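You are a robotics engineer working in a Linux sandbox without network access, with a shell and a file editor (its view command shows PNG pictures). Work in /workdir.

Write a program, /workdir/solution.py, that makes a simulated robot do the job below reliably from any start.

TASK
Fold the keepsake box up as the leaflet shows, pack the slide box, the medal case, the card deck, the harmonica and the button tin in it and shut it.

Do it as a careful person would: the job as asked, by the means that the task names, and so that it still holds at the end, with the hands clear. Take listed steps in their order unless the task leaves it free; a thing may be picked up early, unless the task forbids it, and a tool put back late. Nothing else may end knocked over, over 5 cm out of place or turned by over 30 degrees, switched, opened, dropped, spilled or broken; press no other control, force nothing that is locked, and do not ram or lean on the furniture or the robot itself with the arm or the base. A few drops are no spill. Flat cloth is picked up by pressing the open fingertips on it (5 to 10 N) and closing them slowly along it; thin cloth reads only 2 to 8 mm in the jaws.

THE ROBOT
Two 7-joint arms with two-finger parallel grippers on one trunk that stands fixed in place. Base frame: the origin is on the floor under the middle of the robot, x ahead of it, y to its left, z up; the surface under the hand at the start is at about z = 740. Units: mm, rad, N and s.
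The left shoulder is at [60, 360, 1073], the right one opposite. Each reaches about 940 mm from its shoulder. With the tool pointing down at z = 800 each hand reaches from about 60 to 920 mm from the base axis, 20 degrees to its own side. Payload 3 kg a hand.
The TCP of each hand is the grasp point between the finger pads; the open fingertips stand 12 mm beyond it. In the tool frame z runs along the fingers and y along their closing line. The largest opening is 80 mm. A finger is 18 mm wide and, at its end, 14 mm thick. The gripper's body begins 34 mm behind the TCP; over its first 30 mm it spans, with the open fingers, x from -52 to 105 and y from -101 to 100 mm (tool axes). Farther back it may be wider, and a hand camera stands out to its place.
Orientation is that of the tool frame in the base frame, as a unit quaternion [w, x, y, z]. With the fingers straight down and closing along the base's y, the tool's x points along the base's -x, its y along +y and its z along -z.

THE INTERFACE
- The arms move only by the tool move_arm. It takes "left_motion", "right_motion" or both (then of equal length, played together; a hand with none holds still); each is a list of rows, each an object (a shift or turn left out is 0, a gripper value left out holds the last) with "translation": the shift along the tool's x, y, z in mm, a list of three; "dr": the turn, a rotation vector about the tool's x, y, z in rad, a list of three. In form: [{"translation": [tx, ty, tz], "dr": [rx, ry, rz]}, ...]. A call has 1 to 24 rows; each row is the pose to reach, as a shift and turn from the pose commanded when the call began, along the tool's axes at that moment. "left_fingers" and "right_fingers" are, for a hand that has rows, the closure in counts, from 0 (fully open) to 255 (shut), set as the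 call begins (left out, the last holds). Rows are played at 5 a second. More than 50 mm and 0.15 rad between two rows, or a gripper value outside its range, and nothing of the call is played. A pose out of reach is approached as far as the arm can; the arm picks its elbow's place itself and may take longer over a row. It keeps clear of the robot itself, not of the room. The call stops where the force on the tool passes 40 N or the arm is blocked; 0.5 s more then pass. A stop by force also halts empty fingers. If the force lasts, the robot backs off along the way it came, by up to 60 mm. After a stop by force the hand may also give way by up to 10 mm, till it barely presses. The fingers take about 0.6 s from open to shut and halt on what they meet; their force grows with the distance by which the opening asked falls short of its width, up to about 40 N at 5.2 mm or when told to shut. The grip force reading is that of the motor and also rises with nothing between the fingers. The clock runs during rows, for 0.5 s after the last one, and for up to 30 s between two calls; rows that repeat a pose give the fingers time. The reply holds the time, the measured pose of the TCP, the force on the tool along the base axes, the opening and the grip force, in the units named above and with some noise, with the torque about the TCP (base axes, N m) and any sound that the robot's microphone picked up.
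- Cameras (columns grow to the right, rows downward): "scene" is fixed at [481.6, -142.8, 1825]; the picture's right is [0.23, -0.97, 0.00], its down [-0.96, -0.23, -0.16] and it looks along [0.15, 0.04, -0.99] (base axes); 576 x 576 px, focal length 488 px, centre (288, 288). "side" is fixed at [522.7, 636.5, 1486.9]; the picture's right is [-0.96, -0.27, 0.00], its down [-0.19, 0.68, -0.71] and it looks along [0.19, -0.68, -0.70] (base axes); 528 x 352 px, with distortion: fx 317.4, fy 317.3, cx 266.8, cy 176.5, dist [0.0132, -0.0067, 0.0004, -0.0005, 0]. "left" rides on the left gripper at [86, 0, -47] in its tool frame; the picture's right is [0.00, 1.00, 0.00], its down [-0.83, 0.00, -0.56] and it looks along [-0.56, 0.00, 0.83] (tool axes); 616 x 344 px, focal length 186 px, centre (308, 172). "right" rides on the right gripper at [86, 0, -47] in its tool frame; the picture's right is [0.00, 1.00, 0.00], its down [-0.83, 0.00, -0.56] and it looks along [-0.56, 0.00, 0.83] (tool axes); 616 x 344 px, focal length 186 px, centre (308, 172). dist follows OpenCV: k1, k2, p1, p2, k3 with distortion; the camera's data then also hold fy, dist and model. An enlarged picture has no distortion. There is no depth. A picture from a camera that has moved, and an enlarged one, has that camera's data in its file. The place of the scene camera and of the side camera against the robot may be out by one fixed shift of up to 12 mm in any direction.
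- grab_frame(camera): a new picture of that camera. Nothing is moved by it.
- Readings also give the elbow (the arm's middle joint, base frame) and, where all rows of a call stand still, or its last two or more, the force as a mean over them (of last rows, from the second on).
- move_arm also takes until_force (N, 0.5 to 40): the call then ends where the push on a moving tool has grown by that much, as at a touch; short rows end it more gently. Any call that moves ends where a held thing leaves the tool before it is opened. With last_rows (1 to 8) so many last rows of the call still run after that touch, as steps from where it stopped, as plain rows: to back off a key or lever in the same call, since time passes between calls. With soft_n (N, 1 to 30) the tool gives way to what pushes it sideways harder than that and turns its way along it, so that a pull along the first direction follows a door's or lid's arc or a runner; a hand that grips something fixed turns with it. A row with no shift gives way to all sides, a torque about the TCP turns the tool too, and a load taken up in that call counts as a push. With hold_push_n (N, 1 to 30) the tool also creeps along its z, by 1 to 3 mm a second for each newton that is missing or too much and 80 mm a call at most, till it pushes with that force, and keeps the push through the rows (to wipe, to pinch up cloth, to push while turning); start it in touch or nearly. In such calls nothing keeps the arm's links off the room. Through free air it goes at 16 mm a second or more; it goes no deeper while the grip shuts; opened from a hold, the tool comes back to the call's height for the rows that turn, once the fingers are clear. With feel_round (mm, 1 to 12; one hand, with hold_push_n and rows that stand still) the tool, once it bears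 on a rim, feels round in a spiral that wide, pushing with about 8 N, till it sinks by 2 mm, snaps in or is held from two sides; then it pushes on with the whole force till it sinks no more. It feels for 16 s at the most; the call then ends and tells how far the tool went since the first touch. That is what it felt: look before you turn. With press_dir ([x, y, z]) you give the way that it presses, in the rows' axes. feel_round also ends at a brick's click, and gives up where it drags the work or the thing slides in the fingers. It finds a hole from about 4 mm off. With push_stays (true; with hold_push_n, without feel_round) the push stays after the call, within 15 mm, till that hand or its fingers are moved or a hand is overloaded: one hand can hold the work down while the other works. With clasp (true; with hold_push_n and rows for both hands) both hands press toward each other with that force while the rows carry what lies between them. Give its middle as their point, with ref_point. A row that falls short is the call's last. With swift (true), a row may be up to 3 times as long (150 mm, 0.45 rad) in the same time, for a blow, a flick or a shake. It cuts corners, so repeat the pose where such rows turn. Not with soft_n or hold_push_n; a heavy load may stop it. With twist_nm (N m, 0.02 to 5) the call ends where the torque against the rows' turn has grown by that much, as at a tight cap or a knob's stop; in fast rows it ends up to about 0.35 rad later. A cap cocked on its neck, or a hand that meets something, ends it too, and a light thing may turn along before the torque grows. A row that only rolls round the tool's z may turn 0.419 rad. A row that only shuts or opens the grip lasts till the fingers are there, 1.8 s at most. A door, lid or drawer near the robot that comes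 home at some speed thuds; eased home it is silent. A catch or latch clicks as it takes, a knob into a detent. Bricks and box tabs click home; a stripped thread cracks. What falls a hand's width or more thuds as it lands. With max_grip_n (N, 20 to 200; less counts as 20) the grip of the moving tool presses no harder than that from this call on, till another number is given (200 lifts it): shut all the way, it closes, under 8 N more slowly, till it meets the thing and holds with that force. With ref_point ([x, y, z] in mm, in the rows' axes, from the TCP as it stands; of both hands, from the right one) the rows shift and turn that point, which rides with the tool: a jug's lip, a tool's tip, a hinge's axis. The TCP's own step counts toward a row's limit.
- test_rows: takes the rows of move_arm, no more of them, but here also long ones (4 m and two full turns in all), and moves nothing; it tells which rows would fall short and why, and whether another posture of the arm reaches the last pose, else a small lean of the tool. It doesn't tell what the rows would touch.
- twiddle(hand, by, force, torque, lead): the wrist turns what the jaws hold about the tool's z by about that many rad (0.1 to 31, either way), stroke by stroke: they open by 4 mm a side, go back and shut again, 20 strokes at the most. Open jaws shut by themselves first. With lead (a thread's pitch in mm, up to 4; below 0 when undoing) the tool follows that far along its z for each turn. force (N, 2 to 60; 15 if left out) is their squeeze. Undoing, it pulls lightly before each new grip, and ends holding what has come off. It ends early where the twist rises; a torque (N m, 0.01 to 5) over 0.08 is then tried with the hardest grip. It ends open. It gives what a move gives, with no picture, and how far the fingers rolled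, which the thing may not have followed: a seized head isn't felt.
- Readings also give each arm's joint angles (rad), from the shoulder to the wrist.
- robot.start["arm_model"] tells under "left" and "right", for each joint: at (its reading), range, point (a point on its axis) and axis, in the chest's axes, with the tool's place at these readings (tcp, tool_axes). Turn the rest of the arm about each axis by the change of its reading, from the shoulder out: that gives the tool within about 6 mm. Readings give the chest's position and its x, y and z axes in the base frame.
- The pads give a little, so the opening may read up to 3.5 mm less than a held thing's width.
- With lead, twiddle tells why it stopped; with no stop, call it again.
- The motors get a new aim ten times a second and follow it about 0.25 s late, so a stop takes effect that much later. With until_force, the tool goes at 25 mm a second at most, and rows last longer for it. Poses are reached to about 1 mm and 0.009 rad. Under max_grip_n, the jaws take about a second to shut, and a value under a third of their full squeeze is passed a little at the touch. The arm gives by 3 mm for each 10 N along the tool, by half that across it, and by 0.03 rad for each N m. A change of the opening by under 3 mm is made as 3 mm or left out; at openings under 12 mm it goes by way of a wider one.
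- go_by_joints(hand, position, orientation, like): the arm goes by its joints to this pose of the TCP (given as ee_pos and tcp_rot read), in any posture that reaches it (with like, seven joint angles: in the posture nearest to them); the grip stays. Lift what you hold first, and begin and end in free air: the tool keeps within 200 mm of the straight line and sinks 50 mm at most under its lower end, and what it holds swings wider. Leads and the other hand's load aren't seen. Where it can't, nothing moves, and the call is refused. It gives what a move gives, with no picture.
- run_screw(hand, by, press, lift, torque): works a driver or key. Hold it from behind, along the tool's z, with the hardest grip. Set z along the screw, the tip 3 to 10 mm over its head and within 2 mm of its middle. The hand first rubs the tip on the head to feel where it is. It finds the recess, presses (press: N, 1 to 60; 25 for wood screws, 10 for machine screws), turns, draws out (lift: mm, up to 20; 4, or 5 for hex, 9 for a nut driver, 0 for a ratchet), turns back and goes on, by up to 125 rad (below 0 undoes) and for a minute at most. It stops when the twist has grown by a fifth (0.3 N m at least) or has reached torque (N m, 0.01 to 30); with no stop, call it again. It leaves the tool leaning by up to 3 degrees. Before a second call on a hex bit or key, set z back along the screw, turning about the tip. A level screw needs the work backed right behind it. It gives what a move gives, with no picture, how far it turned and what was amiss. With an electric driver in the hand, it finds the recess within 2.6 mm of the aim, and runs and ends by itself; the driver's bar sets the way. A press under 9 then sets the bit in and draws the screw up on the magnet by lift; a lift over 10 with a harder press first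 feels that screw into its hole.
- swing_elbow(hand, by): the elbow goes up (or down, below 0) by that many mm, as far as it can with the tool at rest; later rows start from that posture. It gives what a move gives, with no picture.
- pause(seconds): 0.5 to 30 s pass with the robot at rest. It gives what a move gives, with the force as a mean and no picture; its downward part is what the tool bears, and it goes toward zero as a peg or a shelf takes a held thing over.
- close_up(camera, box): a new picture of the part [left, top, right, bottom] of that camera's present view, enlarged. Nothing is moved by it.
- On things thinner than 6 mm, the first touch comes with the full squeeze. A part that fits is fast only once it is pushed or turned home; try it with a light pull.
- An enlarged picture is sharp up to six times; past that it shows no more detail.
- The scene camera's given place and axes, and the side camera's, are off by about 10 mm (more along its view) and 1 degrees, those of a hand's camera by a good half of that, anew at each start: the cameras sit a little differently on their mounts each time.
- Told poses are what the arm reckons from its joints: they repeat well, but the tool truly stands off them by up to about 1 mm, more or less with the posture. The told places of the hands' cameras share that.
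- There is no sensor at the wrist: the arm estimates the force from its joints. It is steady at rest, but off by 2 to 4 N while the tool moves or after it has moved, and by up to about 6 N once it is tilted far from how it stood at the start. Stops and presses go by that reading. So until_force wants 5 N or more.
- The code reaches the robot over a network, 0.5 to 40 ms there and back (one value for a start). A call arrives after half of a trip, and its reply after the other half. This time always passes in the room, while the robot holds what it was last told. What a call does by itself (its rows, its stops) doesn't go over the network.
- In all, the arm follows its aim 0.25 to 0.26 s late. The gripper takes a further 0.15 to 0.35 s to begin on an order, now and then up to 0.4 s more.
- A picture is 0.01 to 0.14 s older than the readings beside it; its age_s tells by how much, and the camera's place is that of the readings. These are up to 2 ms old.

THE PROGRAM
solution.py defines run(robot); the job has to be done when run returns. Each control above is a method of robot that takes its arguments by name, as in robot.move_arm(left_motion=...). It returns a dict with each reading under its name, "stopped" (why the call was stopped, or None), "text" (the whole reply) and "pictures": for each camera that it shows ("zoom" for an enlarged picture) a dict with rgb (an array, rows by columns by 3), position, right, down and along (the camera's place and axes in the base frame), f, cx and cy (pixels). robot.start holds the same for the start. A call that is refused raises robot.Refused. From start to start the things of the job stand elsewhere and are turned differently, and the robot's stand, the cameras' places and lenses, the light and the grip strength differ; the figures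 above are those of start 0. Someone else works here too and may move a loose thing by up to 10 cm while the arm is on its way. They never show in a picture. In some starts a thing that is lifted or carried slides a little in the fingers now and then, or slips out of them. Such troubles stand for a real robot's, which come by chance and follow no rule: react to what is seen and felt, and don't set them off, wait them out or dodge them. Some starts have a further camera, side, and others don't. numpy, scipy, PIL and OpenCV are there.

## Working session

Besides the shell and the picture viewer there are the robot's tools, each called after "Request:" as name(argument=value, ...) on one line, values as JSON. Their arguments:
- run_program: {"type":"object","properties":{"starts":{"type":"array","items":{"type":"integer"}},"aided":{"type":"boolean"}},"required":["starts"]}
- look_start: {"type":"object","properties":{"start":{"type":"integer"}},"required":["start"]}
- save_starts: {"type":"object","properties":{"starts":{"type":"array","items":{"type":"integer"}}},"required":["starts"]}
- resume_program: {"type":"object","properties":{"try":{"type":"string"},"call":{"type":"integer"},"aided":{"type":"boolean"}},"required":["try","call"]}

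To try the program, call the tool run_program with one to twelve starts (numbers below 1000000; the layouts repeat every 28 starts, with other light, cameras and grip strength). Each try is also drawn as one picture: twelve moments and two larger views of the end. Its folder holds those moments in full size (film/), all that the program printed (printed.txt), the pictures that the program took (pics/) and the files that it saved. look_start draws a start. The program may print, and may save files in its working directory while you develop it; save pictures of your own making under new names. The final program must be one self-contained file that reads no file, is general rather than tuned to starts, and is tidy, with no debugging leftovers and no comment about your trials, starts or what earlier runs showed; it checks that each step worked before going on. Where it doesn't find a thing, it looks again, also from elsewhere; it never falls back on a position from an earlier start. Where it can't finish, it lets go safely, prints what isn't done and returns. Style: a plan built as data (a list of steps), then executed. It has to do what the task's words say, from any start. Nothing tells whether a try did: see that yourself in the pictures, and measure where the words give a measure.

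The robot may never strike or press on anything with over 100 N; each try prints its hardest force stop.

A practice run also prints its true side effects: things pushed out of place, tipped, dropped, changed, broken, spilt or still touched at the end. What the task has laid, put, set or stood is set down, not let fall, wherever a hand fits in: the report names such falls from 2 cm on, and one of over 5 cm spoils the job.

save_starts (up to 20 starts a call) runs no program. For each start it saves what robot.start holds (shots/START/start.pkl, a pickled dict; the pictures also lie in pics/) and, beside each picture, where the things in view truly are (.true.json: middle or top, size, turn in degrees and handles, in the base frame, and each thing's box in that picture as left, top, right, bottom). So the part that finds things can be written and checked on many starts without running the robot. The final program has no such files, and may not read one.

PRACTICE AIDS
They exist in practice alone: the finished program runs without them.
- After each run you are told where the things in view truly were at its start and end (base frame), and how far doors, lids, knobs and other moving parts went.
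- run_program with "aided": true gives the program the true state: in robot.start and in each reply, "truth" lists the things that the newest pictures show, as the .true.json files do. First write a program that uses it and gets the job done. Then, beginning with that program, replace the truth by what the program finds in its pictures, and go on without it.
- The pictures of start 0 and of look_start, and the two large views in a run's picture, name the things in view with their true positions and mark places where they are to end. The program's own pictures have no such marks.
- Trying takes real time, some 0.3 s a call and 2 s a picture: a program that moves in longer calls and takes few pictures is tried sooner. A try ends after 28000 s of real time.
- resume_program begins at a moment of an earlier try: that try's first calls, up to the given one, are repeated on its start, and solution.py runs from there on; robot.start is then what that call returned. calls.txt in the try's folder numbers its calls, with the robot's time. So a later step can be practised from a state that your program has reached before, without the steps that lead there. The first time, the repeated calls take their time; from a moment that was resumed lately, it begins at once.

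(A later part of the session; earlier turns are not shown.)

Request:
resume_program(try="061_start10", call=543, aided=true)

```text
start 10: the program crashed; ended at 825 s after 8 calls; force stops 1, the hardest at 46 N; side effects: keep box lid is still touched; picture: runs/063_start10/film.png
truly, at the start (base frame, mm): keepsake box middle [622.0, -43.0, 741.0], turned -4.0 degrees; slide box middle [656.0, 464.0, 750.0], turned 52.0 degrees; keepsake box inside top [622.0, -42.0, 743.0], turned -4.0 degrees; medal case middle [811.0, 419.0, 750.0], turned -10.0 degrees; card deck middle [537.0, -503.0, 749.0], turned -175.0 degrees; harmonica middle [652.0, -360.0, 749.0], turned 114.0 degrees; button tin middle [883.0, -291.0, 750.0], turned -138.0 degrees; keepsake box inner wall middle [607.0, -232.0, 741.0], turned to 0.0 degrees (shut 90.0, open 0.0); keepsake box left front ear middle [485.0, -166.0, 741.0], turned to -0.0 degrees (shut 90.0, open 0.0); keepsake box wall top middle [610.0, -204.0, 741.0], turned to -0.0 degrees (shut 90.0, open 0.0); keepsake box left back ear middle [505.0, 97.0, 741.0], turned to 0.0 degrees (shut 90.0, open 0.0); keepsake box back wall middle [632.0, 88.0, 741.0], turned to -0.0 degrees (shut 90.0, open 0.0); keepsake box front wall middle [612.0, -175.0, 741.0], turned to -0.0 degrees (shut 90.0, open 0.0); keepsake box left lid wing middle [524.0, 227.0, 741.0], turned to 0.0 degrees (shut 90.0, open 0.0); keepsake box lid middle [641.0, 215.0, 741.0], turned to 0.0 degrees (shut 90.0, open 0.0); keepsake box left side middle [495.0, -34.0, 741.0], turned to 0.0 degrees (shut 90.0, open 0.0)
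truly, at the end (base frame, mm): keepsake box middle [631.0, -7.0, 742.0], turned 0.0 degrees; slide box middle [656.0, 464.0, 750.0], turned 52.0 degrees; keepsake box inside top [631.0, -5.0, 743.0], turned 0.0 degrees; medal case middle [811.0, 419.0, 750.0], turned -10.0 degrees; card deck middle [537.0, -503.0, 749.0], turned -175.0 degrees; harmonica middle [652.0, -360.0, 749.0], turned 114.0 degrees; button tin middle [883.0, -291.0, 750.0], turned -138.0 degrees; keepsake box back wall middle [631.0, 125.0, 742.0], turned to -0.0 degrees (shut 90.0, open 0.0); keepsake box lid middle [632.0, 252.0, 741.0], turned to 0.0 degrees (shut 90.0, open 0.0); keepsake box right back ear middle [704.0, 98.0, 767.0], turned to 86.2 degrees (shut 90.0, open 0.0); keepsake box left back ear middle [558.0, 97.0, 767.0], turned to 88.4 degrees (shut 90.0, open 0.0); keepsake box right lid wing middle [749.0, 255.0, 742.0], turned to 0.2 degrees (shut 90.0, open 0.0); keepsake box left lid wing middle [514.0, 256.0, 742.0], turned to 0.2 degrees (shut 90.0, open 0.0); keepsake box lid flap middle [632.0, 375.0, 741.0], turned to 0.0 degrees (shut 90.0, open 0.0); keepsake box right side middle [732.0, -7.0, 767.0], turned to 89.2 degrees (shut 90.0, open 0.0); keepsake box left side middle [529.0, -7.0, 767.0], turned to 89.2 degrees (shut 90.0, open 0.0)
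truly, parts that move: keepsake box inner wall turns from 90 (shut) to 0 (open) degrees: 0 at the start, 0 to 92.3 on the way, 92.3 at the end; keepsake box left front ear turns from 90 (shut) to 0 (open) degrees: -0 at the start, -0 to -0 on the way, -0 at the end; keepsake box wall top turns from 90 (shut) to 0 (open) degrees: -0 at the start, -0 to 86.9 on the way, 86.9 at the end; keepsake box left back ear turns from 90 (shut) to 0 (open) degrees: 0 at the start, 0 to 88.4 on the way, 88.4 at the end; keepsake box back wall turns from 90 (shut) to 0 (open) degrees: -0 at the start, -0 to -0 on the way, -0 at the end; keepsake box front wall turns from 90 (shut) to 0 (open) degrees: -0 at the start, -0 to 89.4 on the way, 89.4 at the end; keepsake box left lid wing turns from 90 (shut) to 0 (open) degrees: 0 at the start, 0 to 0.2 on the way, 0.2 at the end; keepsake box lid turns from 90 (shut) to 0 (open) degrees: 0 at the start, 0 to 0 on the way, 0 at the end
  [stop] 8 stopped in row 6 (right hand): the force on the tool passed its limit at 46 N (the readings are from after the
Traceback (most recent call last):
  File "solution.py", line 404, in run
    S=Sweep(b,h,B,name,325,[0,1,0]); S.arrive(); S.first(); S.second(160)
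                                     ~~~~~~~~^^
  File "solution.py", line 363, in arrive
    b.move({h:[s.pose(s.L+8,90)]},{h:s.g}); b.call('grab_frame',camera=h)
    ~~~~~~^^^^^^^^^^^^^^^^^^^^^^^^^^^^^^^^
  File "solution.py", line 66, in move
    if s.strict: raise Fail()
                 ^^^^^^^^^^^^
<run_path>.Fail
```

```bash
cd /workdir; ls; ls dev; ls runs | tail -8
```

```text
__pycache__
dev
pics
runs
shots
solution.py
start0
tmp
b.sh
e1.py
e10.py
e11.py
e12.py
e13.py
e14.py
e15.py
e16.py
e17.py
e18.py
e19.py
e2.py
e20.py
e21.py
e3.py
e4.py
e5.py
e6.py
e7.py
e8.py
e9.py
fold.py
kin.py
last.sh
lib.py
mont.py
056_start10
057_start10
058_start10
059_start10
060_start10
061_start10
062_start10
063_start10
```

```bash
cd /workdir; cat dev/lib.py; cat dev/b.sh
```

```text
import numpy as np, time
from scipy.spatial.transform import Rotation as Rot
np.set_printoptions(precision=1,suppress=True,linewidth=160)
def rz(a): return Rot.from_euler('z',a,degrees=True).as_matrix()
def rv(axis,a): 
    axis=np.array(axis,float); return Rot.from_rotvec(axis/np.linalg.norm(axis)*np.radians(a)).as_matrix()
DOWN=np.diag([-1.,1.,-1.])
def quat2R(q): return Rot.from_quat([q[1],q[2],q[3],q[0]]).as_matrix()
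def R2quat(R):
    q=Rot.from_matrix(R).as_quat(); return [float(q[3]),float(q[0]),float(q[1]),float(q[2])]
HANDS=('left','right')
class Bot:
    def __init__(s,robot):
        s.r=robot; s.last=robot.start; s.cmd={}; s.truth={}; s.n=0; s.strict=True
        s.take(robot.start)
        for h in HANDS: s.cmd[h]=s.pose(h)
    def take(s,r):
        if 'left_ee_pos' in r: s.last=r
        for t in r.get('truth',[]) or []: s.truth[t['name']]=t
        s.fresh={t['name']:t for t in r.get('truth',[]) or []}
        return r
    def call(s,name,**kw):
        s.n+=1
        return s.take(getattr(s.r,name)(**kw))
    def pose(s,h): return np.array(s.last[h+'_ee_pos'],float),quat2R(s.last[h+'_tcp_rot'])
    def force(s,h): return np.array(s.last[h+'_contact_force'],float)
    def gap(s,h): return s.last[h+'_finger_gap']
    def interp(s,paths,step,astep):
        hs=list(paths); cur={h:s.cmd[h] for h in hs}; out={h:[] for h in hs}
        for k in range(len(paths[hs[0]])):
            n=1
            for h in hs:
                p,R=paths[h][k]
                n=max(n,int(np.ceil(np.linalg.norm(p-cur[h][0])/step-1e-6)),int(np.ceil(Rot.from_matrix(cur[h][1].T@R).magnitude()/astep-1e-6)))
            for h in hs:
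                p,R=paths[h][k]; p0,R0=cur[h]; w=Rot.from_matrix(R0.T@R).as_rotvec()
                for i in range(1,n+1): out[h].append((p0+(p-p0)*i/n,R0@Rot.from_rotvec(w*i/n).as_matrix()))
                cur[h]=(np.array(p,float),R)
        return out
    def rows(s,h,poses):
        p0,R0=s.cmd[h]
        return [{'translation':[float(v) for v in R0.T@(p-p0)],'dr':[float(v) for v in Rot.from_matrix(R0.T@R).as_rotvec()]} for p,R in poses]
    def move(s,paths,grip=None,step=45,astep=0.14,**kw):
        paths={h:[(np.array(p,float),R) for p,R in v] for h,v in paths.items()}
        P=s.interp(paths,step,astep); N=len(next(iter(P.values())))
        for i in range(0,N,20):
            a=dict(kw)
            for h in P:
                a[h+'_motion']=s.rows(h,P[h][i:i+20])
                if grip and h in grip: a[h+'_fingers']=int(round(255*(1-grip[h]/80)))
            r=s.call('move_arm',**a)
            for k in range(3):
                if 'held thing left' not in (r['stopped'] or ''): break
                for h in P:
                    s.cmd[h]=s.pose(h); rest=P[h][i:i+20]
                    j=int(np.argmin([np.linalg.norm(p-s.cmd[h][0])+100*np.linalg.norm(R-s.cmd[h][1]) for p,R in rest]))
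                    a[h+'_motion']=s.rows(h,rest[j:] if len(P)==1 else rest[-1:]*3)
                r=s.call('move_arm',**a)
            if 'hold_push_n' in kw and not r['stopped']:
                for h in P: s.cmd[h]=P[h][i:i+20][-1]
            elif r['stopped'] or 'soft_n' in kw:
                for h in P: s.cmd[h]=s.pose(h)
                if r['stopped']:
                    if 'until_force' in kw: return r
                    print('  [stop]',s.n,r['stopped'][:110])
                    if s.strict: raise Fail()
                    return r
            else:
                for h in P:
                    s.cmd[h]=P[h][i:i+20][-1]
                    if any(k.startswith(h) and 'out of reach' in k for k in r):
                        print('  [short]',h,s.pose(h)[0]-s.cmd[h][0],[k+':'+str(v) for k,v in r.items() if k not in s.r.start and 'allow' not in k]); s.cmd[h]=s.pose(h)
        return r
    def rise(s,h,d,gap=None,R=None,**kw):
        p,R0=s.cmd[h]; P=s.interp({h:[(p+np.array(d,float),R0 if R is None else R)]},45,0.14)[h]
        a={h+'_motion':s.rows(h,P+P[-1:])}
        if gap is not None: a[h+'_fingers']=int(round(255*(1-gap/80)))
        r=s.call('move_arm',**a,**kw); s.cmd[h]=s.pose(h)
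        if r['stopped']: print('  [stop]',r['stopped'][:110])
        return r
    def go(s,h,p,R=None,gap=None,**kw):
        return s.move({h:[(p,s.cmd[h][1] if R is None else R)]},None if gap is None else {h:gap},**kw)
    def st(s,tag,h):
        p,R=s.pose(h)
        print(f'#{s.n} {tag} {h} p',p,'err',p-s.cmd[h][0],'F',s.force(h),'gap',s.gap(h),'t',s.last['time_s'])
    def A(s,n): return s.truth.get(n if n.startswith('keep') else 'keepsake box '+n,{}).get('now',float('nan'))
    def angles(s):
        return {n[13:]:t['now'] for n,t in s.fresh.items() if 'now' in t}
class Box:
    def __init__(s,b):
        t=b.truth['keepsake box']; s.c=np.array([t['centre'][0],t['centre'][1],740.]); s.yaw=t['yaw']; s.R=rz(s.yaw)
    def P(s,x,y,z): return s.c+s.R@np.array([x,y,z],float)
    def loc(s,p): return s.R.T@(np.array(p)-s.c)
    def O(s,a): return s.R@rz(a)@DOWN
def tcp(tip,R): return np.array(tip,float)-12*R[:,2]
def snap(b,cam='side',box=None):
    r=b.call('grab_frame',camera=cam) if box is None else b.call('close_up',camera=cam,box=box)
    t=b.fresh.get('keepsake box',{})
    print(f'#{b.n} snap',t.get('centre'),t.get('yaw'),t.get('tilt'),{k:v for k,v in b.angles().items() if abs(v)>0.4})
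    return r
def zoom(b,cam,p,half):
    c=b.r.start['pictures'][cam]; d=np.array(p)-c['position']; z=d@c['along']
    u=c['cx']+c['f']*(d@c['right'])/z; v=c['cy']+c['f']*(d@c['down'])/z; H,W=c['rgb'].shape[:2]
    w=half*c['f']/z; h=w*H/W
    return snap(b,cam,[int(max(0,u-w)),int(max(0,v-h)),int(min(W,u+w)),int(min(H,v+h))])
def ang(b):
    t=b.fresh.get('keepsake box',{})
    return ' '.join(f'{v:.0f}' for v in list(t.get('centre',[]))+[t.get('yaw',0),t.get('tilt',0)])+' | '+' '.join(f"{k.replace('left ','L').replace('right ','R').replace(' ','')}={v:.0f}" for k,v in b.angles().items() if abs(v)>0.4)
def line(b,tag,h):
    p,R=b.pose(h); print(f'#{b.n} {tag} F',b.force(h),ang(b))
def press(b,h,n=20):
    R=b.cmd[h][1]
    r=b.move({h:[b.cmd[h]]*6},hold_push_n=n,push_stays=True,press_dir=[float(v) for v in R.T@np.array([0,0,-1.])])
    b.st('press',h)
class Hinge:
    def __init__(s,B,o,udir,sign):
        s.o=B.P(o[0],o[1],0); s.u=B.R@np.array([udir[0],udir[1],0.]); s.sign=sign
        y=s.u*sign; z=np.array([0,0,-1.]); s.R0=np.array([np.cross(y,z),y,z]).T
        s.ax=np.cross(s.u,[0,0,1.])
    def R(s,h): return rv(s.ax,h)@s.R0
    def corner(s,g): return np.array([0,-s.sign*(g/2+13.5),11.7])
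    def pose(s,D,g,h,z=3):
        R=s.R(h)
        return s.o-s.u*D+np.array([0,0,z])-R@s.corner(g),R
SH={'left':np.array([60,360,1073.]),'right':np.array([60,-360,1073.])}
def vd(b,h,k=0.15):
    d=SH[h]-b.cmd[h][0]; d[2]=0; d=k*d/np.linalg.norm(d)+[0,0,-1.]
    return [float(v) for v in b.cmd[h][1].T@d/np.linalg.norm(d)]
def rep(b,tag,h):
    print(f'#{b.n} {tag} z{b.pose(h)[0][2]-740:.1f} F',np.round(b.force(h)).astype(int),'T',np.round(b.last[h+'_wrist_torque'],1).tolist(),f'g{b.gap(h):.1f} gf{b.last[h+"_finger_force"]:.0f}',ang(b))
def hp(b,h,poses,n=22,gap=None,**kw):
    return b.move({h:poses},None if gap is None else {h:gap},hold_push_n=n,press_dir=vd(b,h),**kw)
#!/bin/bash
cd /workdir/dev; cat lib.py "$@" > ../solution.py; python3 -m py_compile ../solution.py
```

```bash
cd /workdir; cat dev/fold.py; cat dev/e21.py
```

```text
class Fail(Exception): pass
def rel(b,h,poses,gap=None,**kw):
    a={h+'_motion':b.rows(h,poses)}
    if gap is not None: a[h+'_fingers']=int(round(255*(1-min(80,max(0,gap))/80)))
    r=b.call('move_arm',**a,**kw); b.cmd[h]=poses[-1]
    if r['stopped']: b.cmd[h]=b.pose(h); print('stop',r['stopped'][:60]); raise Fail()
    return r
def rot2(h): h=np.radians(h); return np.array([[np.cos(h),-np.sin(h)],[np.sin(h),np.cos(h)]])
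def hook_step(a,L,D,hmax):
    """gap and tilt that hold the flap at angle a"""
    e=np.array([np.cos(np.radians(a)),np.sin(np.radians(a))]); n=np.array([e[1],-e[0]])
    o=np.array([D,-1.5])+1.5*n
    q=o+(L-6)*e
    w=np.sqrt(q@q-17.5**2); h=np.degrees(np.arctan2(q[1],q[0])-np.arctan2(17.5,w))
    if h>hmax or a>90:
        h=hmax; M=rot2(h); s=17.5 if a<90+h else 0
        w=(o@n-s*(M[:,1]@n))/(M[:,0]@n)
    return float(np.clip(w-13.5,0,80)),h+1.0
PARTS={'left side':((-101.6,0),(-1,0),51.4),'right side':((101.6,0),(1,0),51.4),
 'left lid wing':((-97,240),(-1,0),43),'right lid wing':((97,240),(1,0),43),'lid flap':((0,360.5),(0,1),42.5),'inner wall':((0,-161),(0,-1),51)}
class Fold:
    def __init__(s,b,h,name,cam):
        s.b=b;s.h=h;s.name=name;s.o,s.ud,s.L=PARTS[name]; s.cam=cam; s.locate()
    def locate(s):
        B=Box(s.b); H=Hinge(B,s.o,s.ud,1)
        s.H=H if H.R0[:,0]@s.cam>0 else Hinge(B,s.o,s.ud,-1)
    def a(s): return s.b.truth['keepsake box '+s.name]['now']+(s.b.truth['keepsake box wall top']['now'] if s.name=='inner wall' else 0)
    def rep(s,tag):
        b=s.b;t=b.truth['keepsake box']
        print(f'#{b.n} {tag} a={s.a():.0f} F',np.round(b.force(s.h)).astype(int),f'g{b.gap(s.h):.1f}/{b.last[s.h+"_finger_force"]:.0f}',[int(v) for v in t['centre'][:2]],int(t['yaw']))
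    def chk(s,r):
        if r['stopped']: s.rep('STOP');raise Fail()
    def seat(s,D,g,t,P):
        b,h,H=s.b,s.h,s.H
        b.move({h:[H.pose(D,g,t,14),H.pose(D,g,t,4)]},{h:g}); s.chk(hp(b,h,[b.cmd[h]]*6,n=P))
    def step(s,D,g,t,P,**kw):
        b,h=s.b,s.h
        s.chk(b.move({h:[s.H.pose(D,g,t,4)]},{h:g},astep=0.025,hold_push_n=P,press_dir=vd(b,h),**kw))
    def off(s):
        b,h=s.b,s.h
        g=b.gap(h); t=s.t; p,R=b.cmd[h]; q=p+R@s.H.corner(g)
        t2=t*0.7; R2=s.H.R(t2); g2=min(80,g+10)
        b.rise(h,q-R2@s.H.corner(g2)-p+[0,0,19],gap=g2,R=R2);s.rep('free');s.locate()
    def u(s): return s.b.force(s.h)@s.H.u
    def P(s): return s.b.force(s.h)[2]
    def T(s): return np.array(s.b.last[s.h+'_wrist_torque'])@s.H.ax
    def gf(s): return s.b.last[s.h+'_finger_force']
    def tl(s): return np.degrees(np.arcsin(s.b.pose(s.h)[1][:,2]@s.H.u))
    def turn(s,t,n,gap=None,du=0,up=0,hold=0,**kw):
        b,h,H=s.b,s.h,s.H
        p,R=b.cmd[h]; c=H.corner(b.gap(h)); t0=s.t; s.t=t
        rows=[(p+R@c-H.u*du*x+[0,0,up*x]-H.R(t0+(t-t0)*x)@c,H.R(t0+(t-t0)*x)) for x in np.arange(1,n+1)/n]
        return rel(b,h,rows+rows[-1:]*hold,gap,**kw)
    def note(s,tag,full=False):
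        s.log.append(f'{tag}:a{s.a():.0f} g{s.b.gap(s.h):.1f}/{s.gf():.0f} u{s.u():.0f} z{s.P():.0f}'+(f' T{s.T():.1f} {s.tl():.1f} c{s.t:.1f}' if full else ''))
    def fix(s,P,U): return dict(du=float(np.clip(0.2*(U-s.u()),-1,2)),up=float(max(-1.5,0.25*(s.P()-P))))
    def lift(s,P=28):
        b,h,H=s.b,s.h,s.H; a0=s.a(); flat=a0<2.5
        e=s.L*np.cos(np.radians(a0))+0.5; D=min(93.5-e-5,50)
        w=D-13.5+e; s.t=-1.6; s.log=[]
        try:
            s.seat(D,min(80,w+5),s.t,6)
            s.turn(s.t,2,gap=w-2,du=1,hold=2)
            s.turn(s.t,3,up=0.27*(s.P()-P+2),hold=1)
            du=3-s.u(); dT=-0.2-s.T()
            s.turn(s.t+np.clip(-1.7*dT-0.085*du,-1.5,1.5),3,hold=1,**s.fix(P,3))
            g=b.gap(h)-8/b.k
            s.turn(s.t,4,gap=g); s.note('s')
            s.turn(0.5,3,**s.fix(P+2,6))
            s.turn(2.5,3,**s.fix(P+1,7));s.note('t')
            g=b.gap(h)-(20 if flat else 15)/b.k
            s.turn(s.t,4,gap=g); s.note('s')
            for t in (((8,12,16,19,22) if s.name=='inner wall' else (8,11,14)) if flat else (8,13,18,22,26,30)):
                if s.gf()<(13 if flat else 9 if t<20 else 10): g-=3
                s.turn(t,max(2,int((t-s.t)/1.5+1)),gap=g,**s.fix(P-(0 if flat else 3),7 if flat else 4)); s.note(t)
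                if s.gf()<1.5 and t<18: break
            b.call('pause',seconds=2 if flat else 4)
            s.turn(s.t,3,gap=max(b.gap(h),g+3))
        except Fail: s.note('STOP')
        print(s.name,' |'.join(s.log))
        b.rise(h,[0,0,10]); b.rise(h,[0,0,15],gap=80); s.locate(); print('  rest',s.a(),b.truth['keepsake box']['centre'])
    def lift2(s,amax=125,P=25,F=8):
        b,h,H=s.b,s.h,s.H; a0=s.a(); L=s.L
        e=L*np.cos(np.radians(a0))+0.5; D=min(93.5-e-5,50)
        w=D-13.5+e; s.t=-1.6; s.log=[]
        try:
            s.seat(D,min(80,w+5),s.t,6)
            s.turn(s.t,2,gap=w-2,du=1,hold=2)
            s.turn(s.t,3,up=0.27*(s.P()-P+2),hold=1)
            g=b.gap(h)-12/b.k
            s.turn(1,4,gap=g,**s.fix(P,4)); s.note('s')
            hs=min(L*np.sin(np.radians(a0)),17); D=b.gap(h)+13.5-e
            def width(t):
                t=np.radians(t); c=hs+D*np.sin(t); return D*np.cos(t)+np.sqrt(max(L*L-c*c,0))
            for t in (7,12,16,20,23,26,28,30):
                want=b.gap(h)+width(t)-width(s.t)-F/b.k
                if want<g-0.7: g=min(want,g-3)
                s.turn(t,max(2,int((t-s.t)/1.5+1)),gap=g,**s.fix(P,3)); s.note(t)
            s.log.append(f'D{D:.1f}')
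            gend,_=hook_step(amax,L,D,25); g0=g; n=int(np.ceil((g0-gend)/7))
            for k in range(1,n+1):
                if s.gf()>14: break
                g=g0+(gend-g0)*k/n; s.turn(30-5*max(0,2*k/n-1),3,gap=g,**s.fix(P-5,0)); s.note('c')
            b.call('pause',seconds=4); s.note('w')
            s.turn(s.t,3,gap=b.gap(h)+8,up=0.25*(s.P()-8)); s.note('o')
            s.turn(s.t,3,gap=b.gap(h)+15); s.note('o')
        except Fail: s.note('STOP')
        print(s.name,' |'.join(s.log))
        b.rise(h,[0,0,10]); b.rise(h,[0,0,25],gap=80); s.locate(); print('  rest',s.a(),b.truth['keepsake box']['centre'])
    def hook(s,D,amax,hmax,dwell=5,P=15):
        b,h,H=s.b,s.h,s.H; a0=s.a()
        g,t=hook_step(a0,s.L,D,hmax); t=max(t-3,-1)
        log=[]
        try:
            s.seat(D,min(80,g+10),t,10)
            n=int(np.ceil((amax-a0)/10))
            for a in a0+(amax-a0)*np.arange(1,n+1)/n:
                g,t=hook_step(a,s.L,D,hmax); s.step(D,g,t,P); log.append(f'{a:.0f}:{s.a():.0f}/{s.gf():.0f}')
            b.call('pause',seconds=dwell)
            for k in (0.85,0.7,0.55):
                g,t2=hook_step(amax*k,s.L,D,hmax); s.step(D,min(80,g+3),t,P)
        except Fail: log.append('STOP')
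        print('  hook',' '.join(log))
        b.rise(h,[0,0,14]);b.rise(h,[0,0,40],gap=80);s.locate(); print('  rest',s.a(),b.truth['keepsake box']['centre'])
    def fold(s,target):
        b,h=s.b,s.h
        for k in range(8):
            a=s.a()
            if a>target-3: return
            b.move({h:[s.H.pose(42,80,0,70)]},{h:80})
            if s.L*np.sin(np.radians(a))<19.5: s.lift()
            elif a<60: s.hook(41 if s.L>50 else 44,125,30,dwell=3)
            else: s.hook(s.L+8,target/0.587,22)

def hold(b,h,B,x,y,cam,P=25,lean=0,gap=0):
    R=B.R@rv([1,0,0],lean)@rz(cam-180)@DOWN
    p=tcp(B.P(x,y,3),R)
    b.move({h:[(p+[0,0,110],R)]},{h:gap}); b.move({h:[(p+[0,0,12],R),(p+[0,0,2],R)]})
    hp(b,h,[b.cmd[h]]*8,n=P,push_stays=True)
def ear(b,h,B,sx,sy,emax,cam=180,r=42,zt=20,lean=20):
    side='keepsake box '+('left' if sx<0 else 'right'); name=side+(' front' if sy<0 else ' back')+' ear'
    R=B.R@rv([1,0,0],-sy*lean)@rz(cam-180)@DOWN
    k=np.sign((B.R.T@R[:,1])[1])*-sy; corner=np.array([0,k*13.5,11.7])
    def pose(e,out=0):
        e=np.radians(e); d=np.array([np.sin(e),-np.cos(e)]); n=np.array([np.cos(e),np.sin(e)])
        c=(r if e>0 else 30)*d-(1.5+out)*n-np.array([8.75*np.clip(n[0]*5,-1,1),0])
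        if e<0: c[0]=57*d[0]-1.5-8.75-out
        return B.P(sx*(101.6-c[0]),sy*(103.2-c[1]),zt)-R@corner,R
    e0=-46; p,_=pose(e0,6)
    b.move({h:[(p+[0,0,70],R)]},{h:0}); b.call('grab_frame',camera=h); b.go(h,p); log=[]
    A=lambda:f"{b.A(name):.0f}/{b.A(side+' side'):.0f}:{np.linalg.norm(b.force(h)):.0f}"
    for es in ((e0/2,1),(10,20),(30,45),(60,75,90),(105,120,135),(emax,)):
        b.move({h:[pose(e) for e in es]},step=8); log.append(A())
    b.call('pause',seconds=4)
    b.move({h:[pose(e) for e in (130,110,90,75)]},step=8)
    b.rise(h,[0,0,60]); print(name[13:],' '.join(log),'rest',A(),b.truth['keepsake box']['centre'],b.truth['keepsake box']['yaw'])

def fr(b):
    T=b.truth; f=b.A
    return f"{f('front wall'):.0f}/{f('wall top'):.0f}+{f('inner wall'):.0f}"
def front1(b,h,B,lam=32):
    R=B.R@rv([1,0,0],lam)@rz(-90)@DOWN; c=np.array([8.75,0,11.7])
    def pose(r,a): a=np.radians(a); return B.P(0,-106.5-r*np.cos(a),1.5+r*np.sin(a))-R@c,R
    p,_=pose(110,5.2)
    b.move({h:[(p+[0,0,100],R)]},{h:0}); b.go(h,p+[0,0,15]); b.call('grab_frame',camera=h); b.go(h,p); log=[]
    for w in ((90,6.5),(76,8.5),(67,13),(65,22),(65,35),(65,50),(65,62),(65,74),(65,84)):
        b.move({h:[pose(*w)]},step=6); log.append(f'{w[1]}:{fr(b)} F{b.force(h)[1]:.0f},{b.force(h)[2]:.0f}')
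    b.call('pause',seconds=4)
    b.move({h:[pose(65,70),pose(65,50),pose(68,35),pose(85,35)]},step=8)
    print(log,'rest',fr(b),b.truth['keepsake box']['centre'])
def roll_pose(B,th,phi,r,lam,gmax=52,back=1.5,g=None):
    e=lambda a:np.array([-np.cos(np.radians(a)),np.sin(np.radians(a))])
    ab=th+phi; C=np.array([0,1.5])+51.1*e(th)+6.5*e(th+phi*(0.15+0.35*phi/180))+r*e(ab)+1.5*e(ab-90)
    if ab<180-lam: C=C+13.5*e(ab)-13.5*e(180-lam)
    if g is None: g=min(gmax,(C[0]+back)/np.cos(np.radians(lam))) if phi>70 else gmax
    R=B.R@rv([1,0,0],lam)@DOWN
    return (B.P(0,-106.5+C[0],C[1])-R@np.array([0,g/2,11.7]),R),g
def front2(b,h,B):
    (p,R),g=roll_pose(B,25,45,30,32)
    b.move({h:[(p+[0,-20,50],R)]},{h:g}); b.call('grab_frame',camera='left'); b.go(h,p); b.call('grab_frame',camera=h)
    T=b.truth; f=b.A
    for w in ((50,45,30,32),(70,46,30,32),(86,48,30,32),(88,62,28.5,32),(89,76,28,32),(89,90,28,32),(89,105,28,24),(89,120,28,16),(90,135,29,9),(90,143,30,6),(90,150,31,3),(90,156,32,0),(90,162,32,0),(90,168,33,0),(90,174,33,0),(90,180,33,0)):
        q,g=roll_pose(B,*w)
        b.strict=False
        for k in range(4):
            r=b.move({h:[q]},{h:g},step=5,astep=0.06)
            if 'held thing' not in (r['stopped'] or ''): break
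        print(w[:2],fr(b),np.round(b.force(h)).astype(int),f'g{b.gap(h)}/{b.last[h+"_finger_force"]:.0f}',T['keepsake box']['centre'][1:],f"s{f('left side'):.0f},{f('right side'):.0f} e{f('left front ear'):.0f},{f('right front ear'):.0f}",[k+str(b.last[k]) for k in b.last if k not in b.r.start and 'allow' not in k and 'still' not in k])
        if r['stopped']: return
    q,g=roll_pose(B,90,180,33,0,g=9.5); b.move({h:[q]*5},{h:0});print(fr(b),b.gap(h),[k+str(b.last[k]) for k in b.last if k not in b.r.start and 'allow' not in k and 'still' not in k])
def over(b,h,B,name,amax,cam,r=43,Fmax=25):
    """push a standing flap over with shut fingers"""
    o,ud,L=PARTS[name]; H=Hinge(B,o,ud,1)
    if H.R0[:,0]@cam<0: H=Hinge(B,o,ud,-1)
    R=H.R0; A=lambda:b.truth['keepsake box '+name]['now']; log=[]
    def pose(a,out=0):
        a=np.radians(a); q=r*np.array([np.cos(a),np.sin(a)])+(1.5+out)*np.array([np.sin(a),-np.cos(a)])
        return tcp(H.o+H.u*(q[0]+13.5)+[0,0,1.5+q[1]],R),R
    p,_=pose(A(),10)
    b.move({h:[(p+[0,0,70],R)]},{h:0}); b.call('grab_frame',camera=h); b.go(h,p)
    b.move({h:[pose(a) for a in (90,105,120,132)]},step=8)
    a=132
    while a<amax+25 and A()<amax and b.force(h)[2]<Fmax:
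        a+=5; b.move({h:[pose(a)]*2}); log.append(f'{a}:{A():.0f} {b.force(h)@H.u:.0f},{b.force(h)[2]:.0f}')
    b.call('pause',seconds=5); m=A()
    b.move({h:[pose(x) for x in np.arange(a-10,70,-12)]},step=8)
    b.rise(h,[0,0,60]); print(name,log,m,'rest',A(),ang(b))
def front1b(b,h,B,psi0,r=30):
    e=lambda a:np.array([0,-np.cos(np.radians(a)),np.sin(np.radians(a))])
    def pose(th,psi,up=0): return B.P(*(np.array([0,-106.5,1.5])+57.6*e(th)+(r+up)*e(psi))),B.R@rv([1,0,0],90-psi)@DOWN
    p,R=pose(0,psi0,45)
    b.move({h:[(p+[0,0,40],R),(p,R)]},{h:50}); b.call('grab_frame',camera=h); b.move({h:[pose(0,psi0)]})
    b.move({h:[pose(0,psi0)]*5},{h:0}); log=[f'g{b.gap(h)} {fr(b)}']
    for th in (10,25,45,65,80,88):
        b.move({h:[pose(th,psi0+(102-psi0)*th/88)]},step=4); log.append(f'{th}:{fr(b)} F{b.force(h)[1]:.0f},{b.force(h)[2]:.0f}')
    b.call('pause',seconds=4)
    b.move({h:[pose(th,psi0+(102-psi0)*th/88) for th in (75,62)]},step=5)
    b.move({h:[b.cmd[h]]*4},{h:40}); b.rise(h,[0,0,50])
    print(log,'rest',fr(b),b.truth['keepsake box']['centre'])
class Sweep:
    def __init__(s,b,h,B,name,along,cam,g=30):
        s.b=b;s.h=h;s.name=name;o,ud,s.L=PARTS[name]; o=(o[0],along) if ud[0] else (along,o[1])
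        H=Hinge(B,o,ud,1); s.H=H if H.R0[:,0]@cam>0 else Hinge(B,o,ud,-1); s.g=g; s.log=[]
    def a(s): return s.b.A(s.name)+(s.b.A('wall top') if s.name=='inner wall' else 0)
    def pose(s,u,z): return s.H.o+s.H.u*(u-s.g/2)+[0,0,z+11.7],s.H.R0
    def U(s): return (s.b.force(s.h)-s.F0)@s.H.u
    def note(s,t):
        b=s.b; s.log.append(f"{t}:a{s.a():.0f} u{s.U():.0f} z{(b.force(s.h)-s.F0)[2]:.0f} gf{b.last[s.h+'_finger_force']:.0f}")
    def arrive(s):
        b,h=s.b,s.h
        b.move({h:[s.pose(s.L+8,90)]},{h:s.g}); b.call('grab_frame',camera=h)
        b.move({h:[s.pose(s.L+8,12),s.pose(s.L+8,4)]}); s.F0=b.force(h)
        z=1
        for k in range(6):
            b.move({h:[s.pose(s.L+8,z)]}); f=(b.force(h)-s.F0)[2]
            if f>3.5: break
            z-=1.2
        s.z0=z+f*0.3; s.note(f'z0={s.z0:.1f}/{b.pose(h)[0][2]-751.7:.1f}')
    def load(s,u,z,N):
        b,h=s.b,s.h
        for k in range(8):
            b.move({h:[s.pose(u,z)]*2},step=3); f=s.U(); s.note(f'{u-s.L:.1f}')
            if f>N-2: break
            u-=min(3,max(1,(N-f)/4))
        return u
    def first(s,N=20,top=32):
        b,h,L=s.b,s.h,s.L; z=s.z0-0.5
        u=s.load(L,z,N); d=L-u
        for a in (4,8,14,20,26,top):
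            r=np.radians(a); b.move({h:[s.pose((L-d)*np.cos(r),z+(L-d*0.5)*np.sin(r))]},step=1); s.note(a)
        b.call('pause',seconds=2)
        p,R=b.cmd[h]; b.move({h:[(p+s.H.u*(d+3)+[0,0,2],R)]},step=4); b.move({h:[s.pose(L+8,12),s.pose(L+8,s.z0+0.7)]}); s.note('rest')
        print(s.name,' |'.join(s.log)); s.log=[]
    def second(s,amax,N=9):
        b,h,L=s.b,s.h,s.L; z=s.z0+0.7; a0=s.a(); e=lambda a:np.array([np.cos(np.radians(a)),np.sin(np.radians(a))])
        u=s.load(L*e(a0)[0]+1,z,N); d=L*e(a0)[0]-u; low=L*e(a0)[1]-z
        def pt(a):
            q1=L*e(a)-[d*np.clip((60-a)/30,0,1)-1.5*e(a)[1],low]
            q2=(L-8)*e(a)+1.5*e(a-90)+[0,1.5]; k=np.clip((a-50)/40,0,1)
            return s.pose(*(q1*(1-k)+q2*k))
        for a in [x for x in (15,22,30,40,50,60,75,90,110,130,145) if a0+3<x<amax-4]+[amax]:
            b.move({h:[pt(a)]},step=2.5 if a<55 else 6); s.note(a)
        b.call('pause',seconds=4); s.note('w')
        b.move({h:[pt(a) for a in np.arange(amax-15,amax*0.5,-15)]},step=8); b.rise(h,[0,0,60]); s.note('rest')
        print(' ',' |'.join(s.log),b.truth['keepsake box']['centre']); s.log=[]
def run(robot):
    b=Bot(robot); b.k=2.5; h='left'
    b.rise(h,[0,0,110]); b.go('left',[560,400,920]); b.call('grab_frame',camera='scene'); B=Box(b)
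    b.go('right',B.P(0,0,170))
    hold(b,'right',B,0,187,-90,P=30)
    for name in ('right lid wing','left lid wing'):
        S=Sweep(b,h,B,name,325,[0,1,0]); S.arrive(); S.first(); S.second(160)
    b.go(h,[560,450,950]); b.rise('right',[0,0,80]); b.call('grab_frame',camera='scene'); B=Box(b)
    hold(b,'right',B,-65,205,180,P=30)
    S=Sweep(b,h,B,'lid flap',65,[1,0,0]); S.arrive(); S.first(); S.second(165)
    b.go(h,[500,420,950]); b.rise('right',[0,0,110]); b.go('right',[500,-300,950]); snap(b,'scene');snap(b,'side')
```

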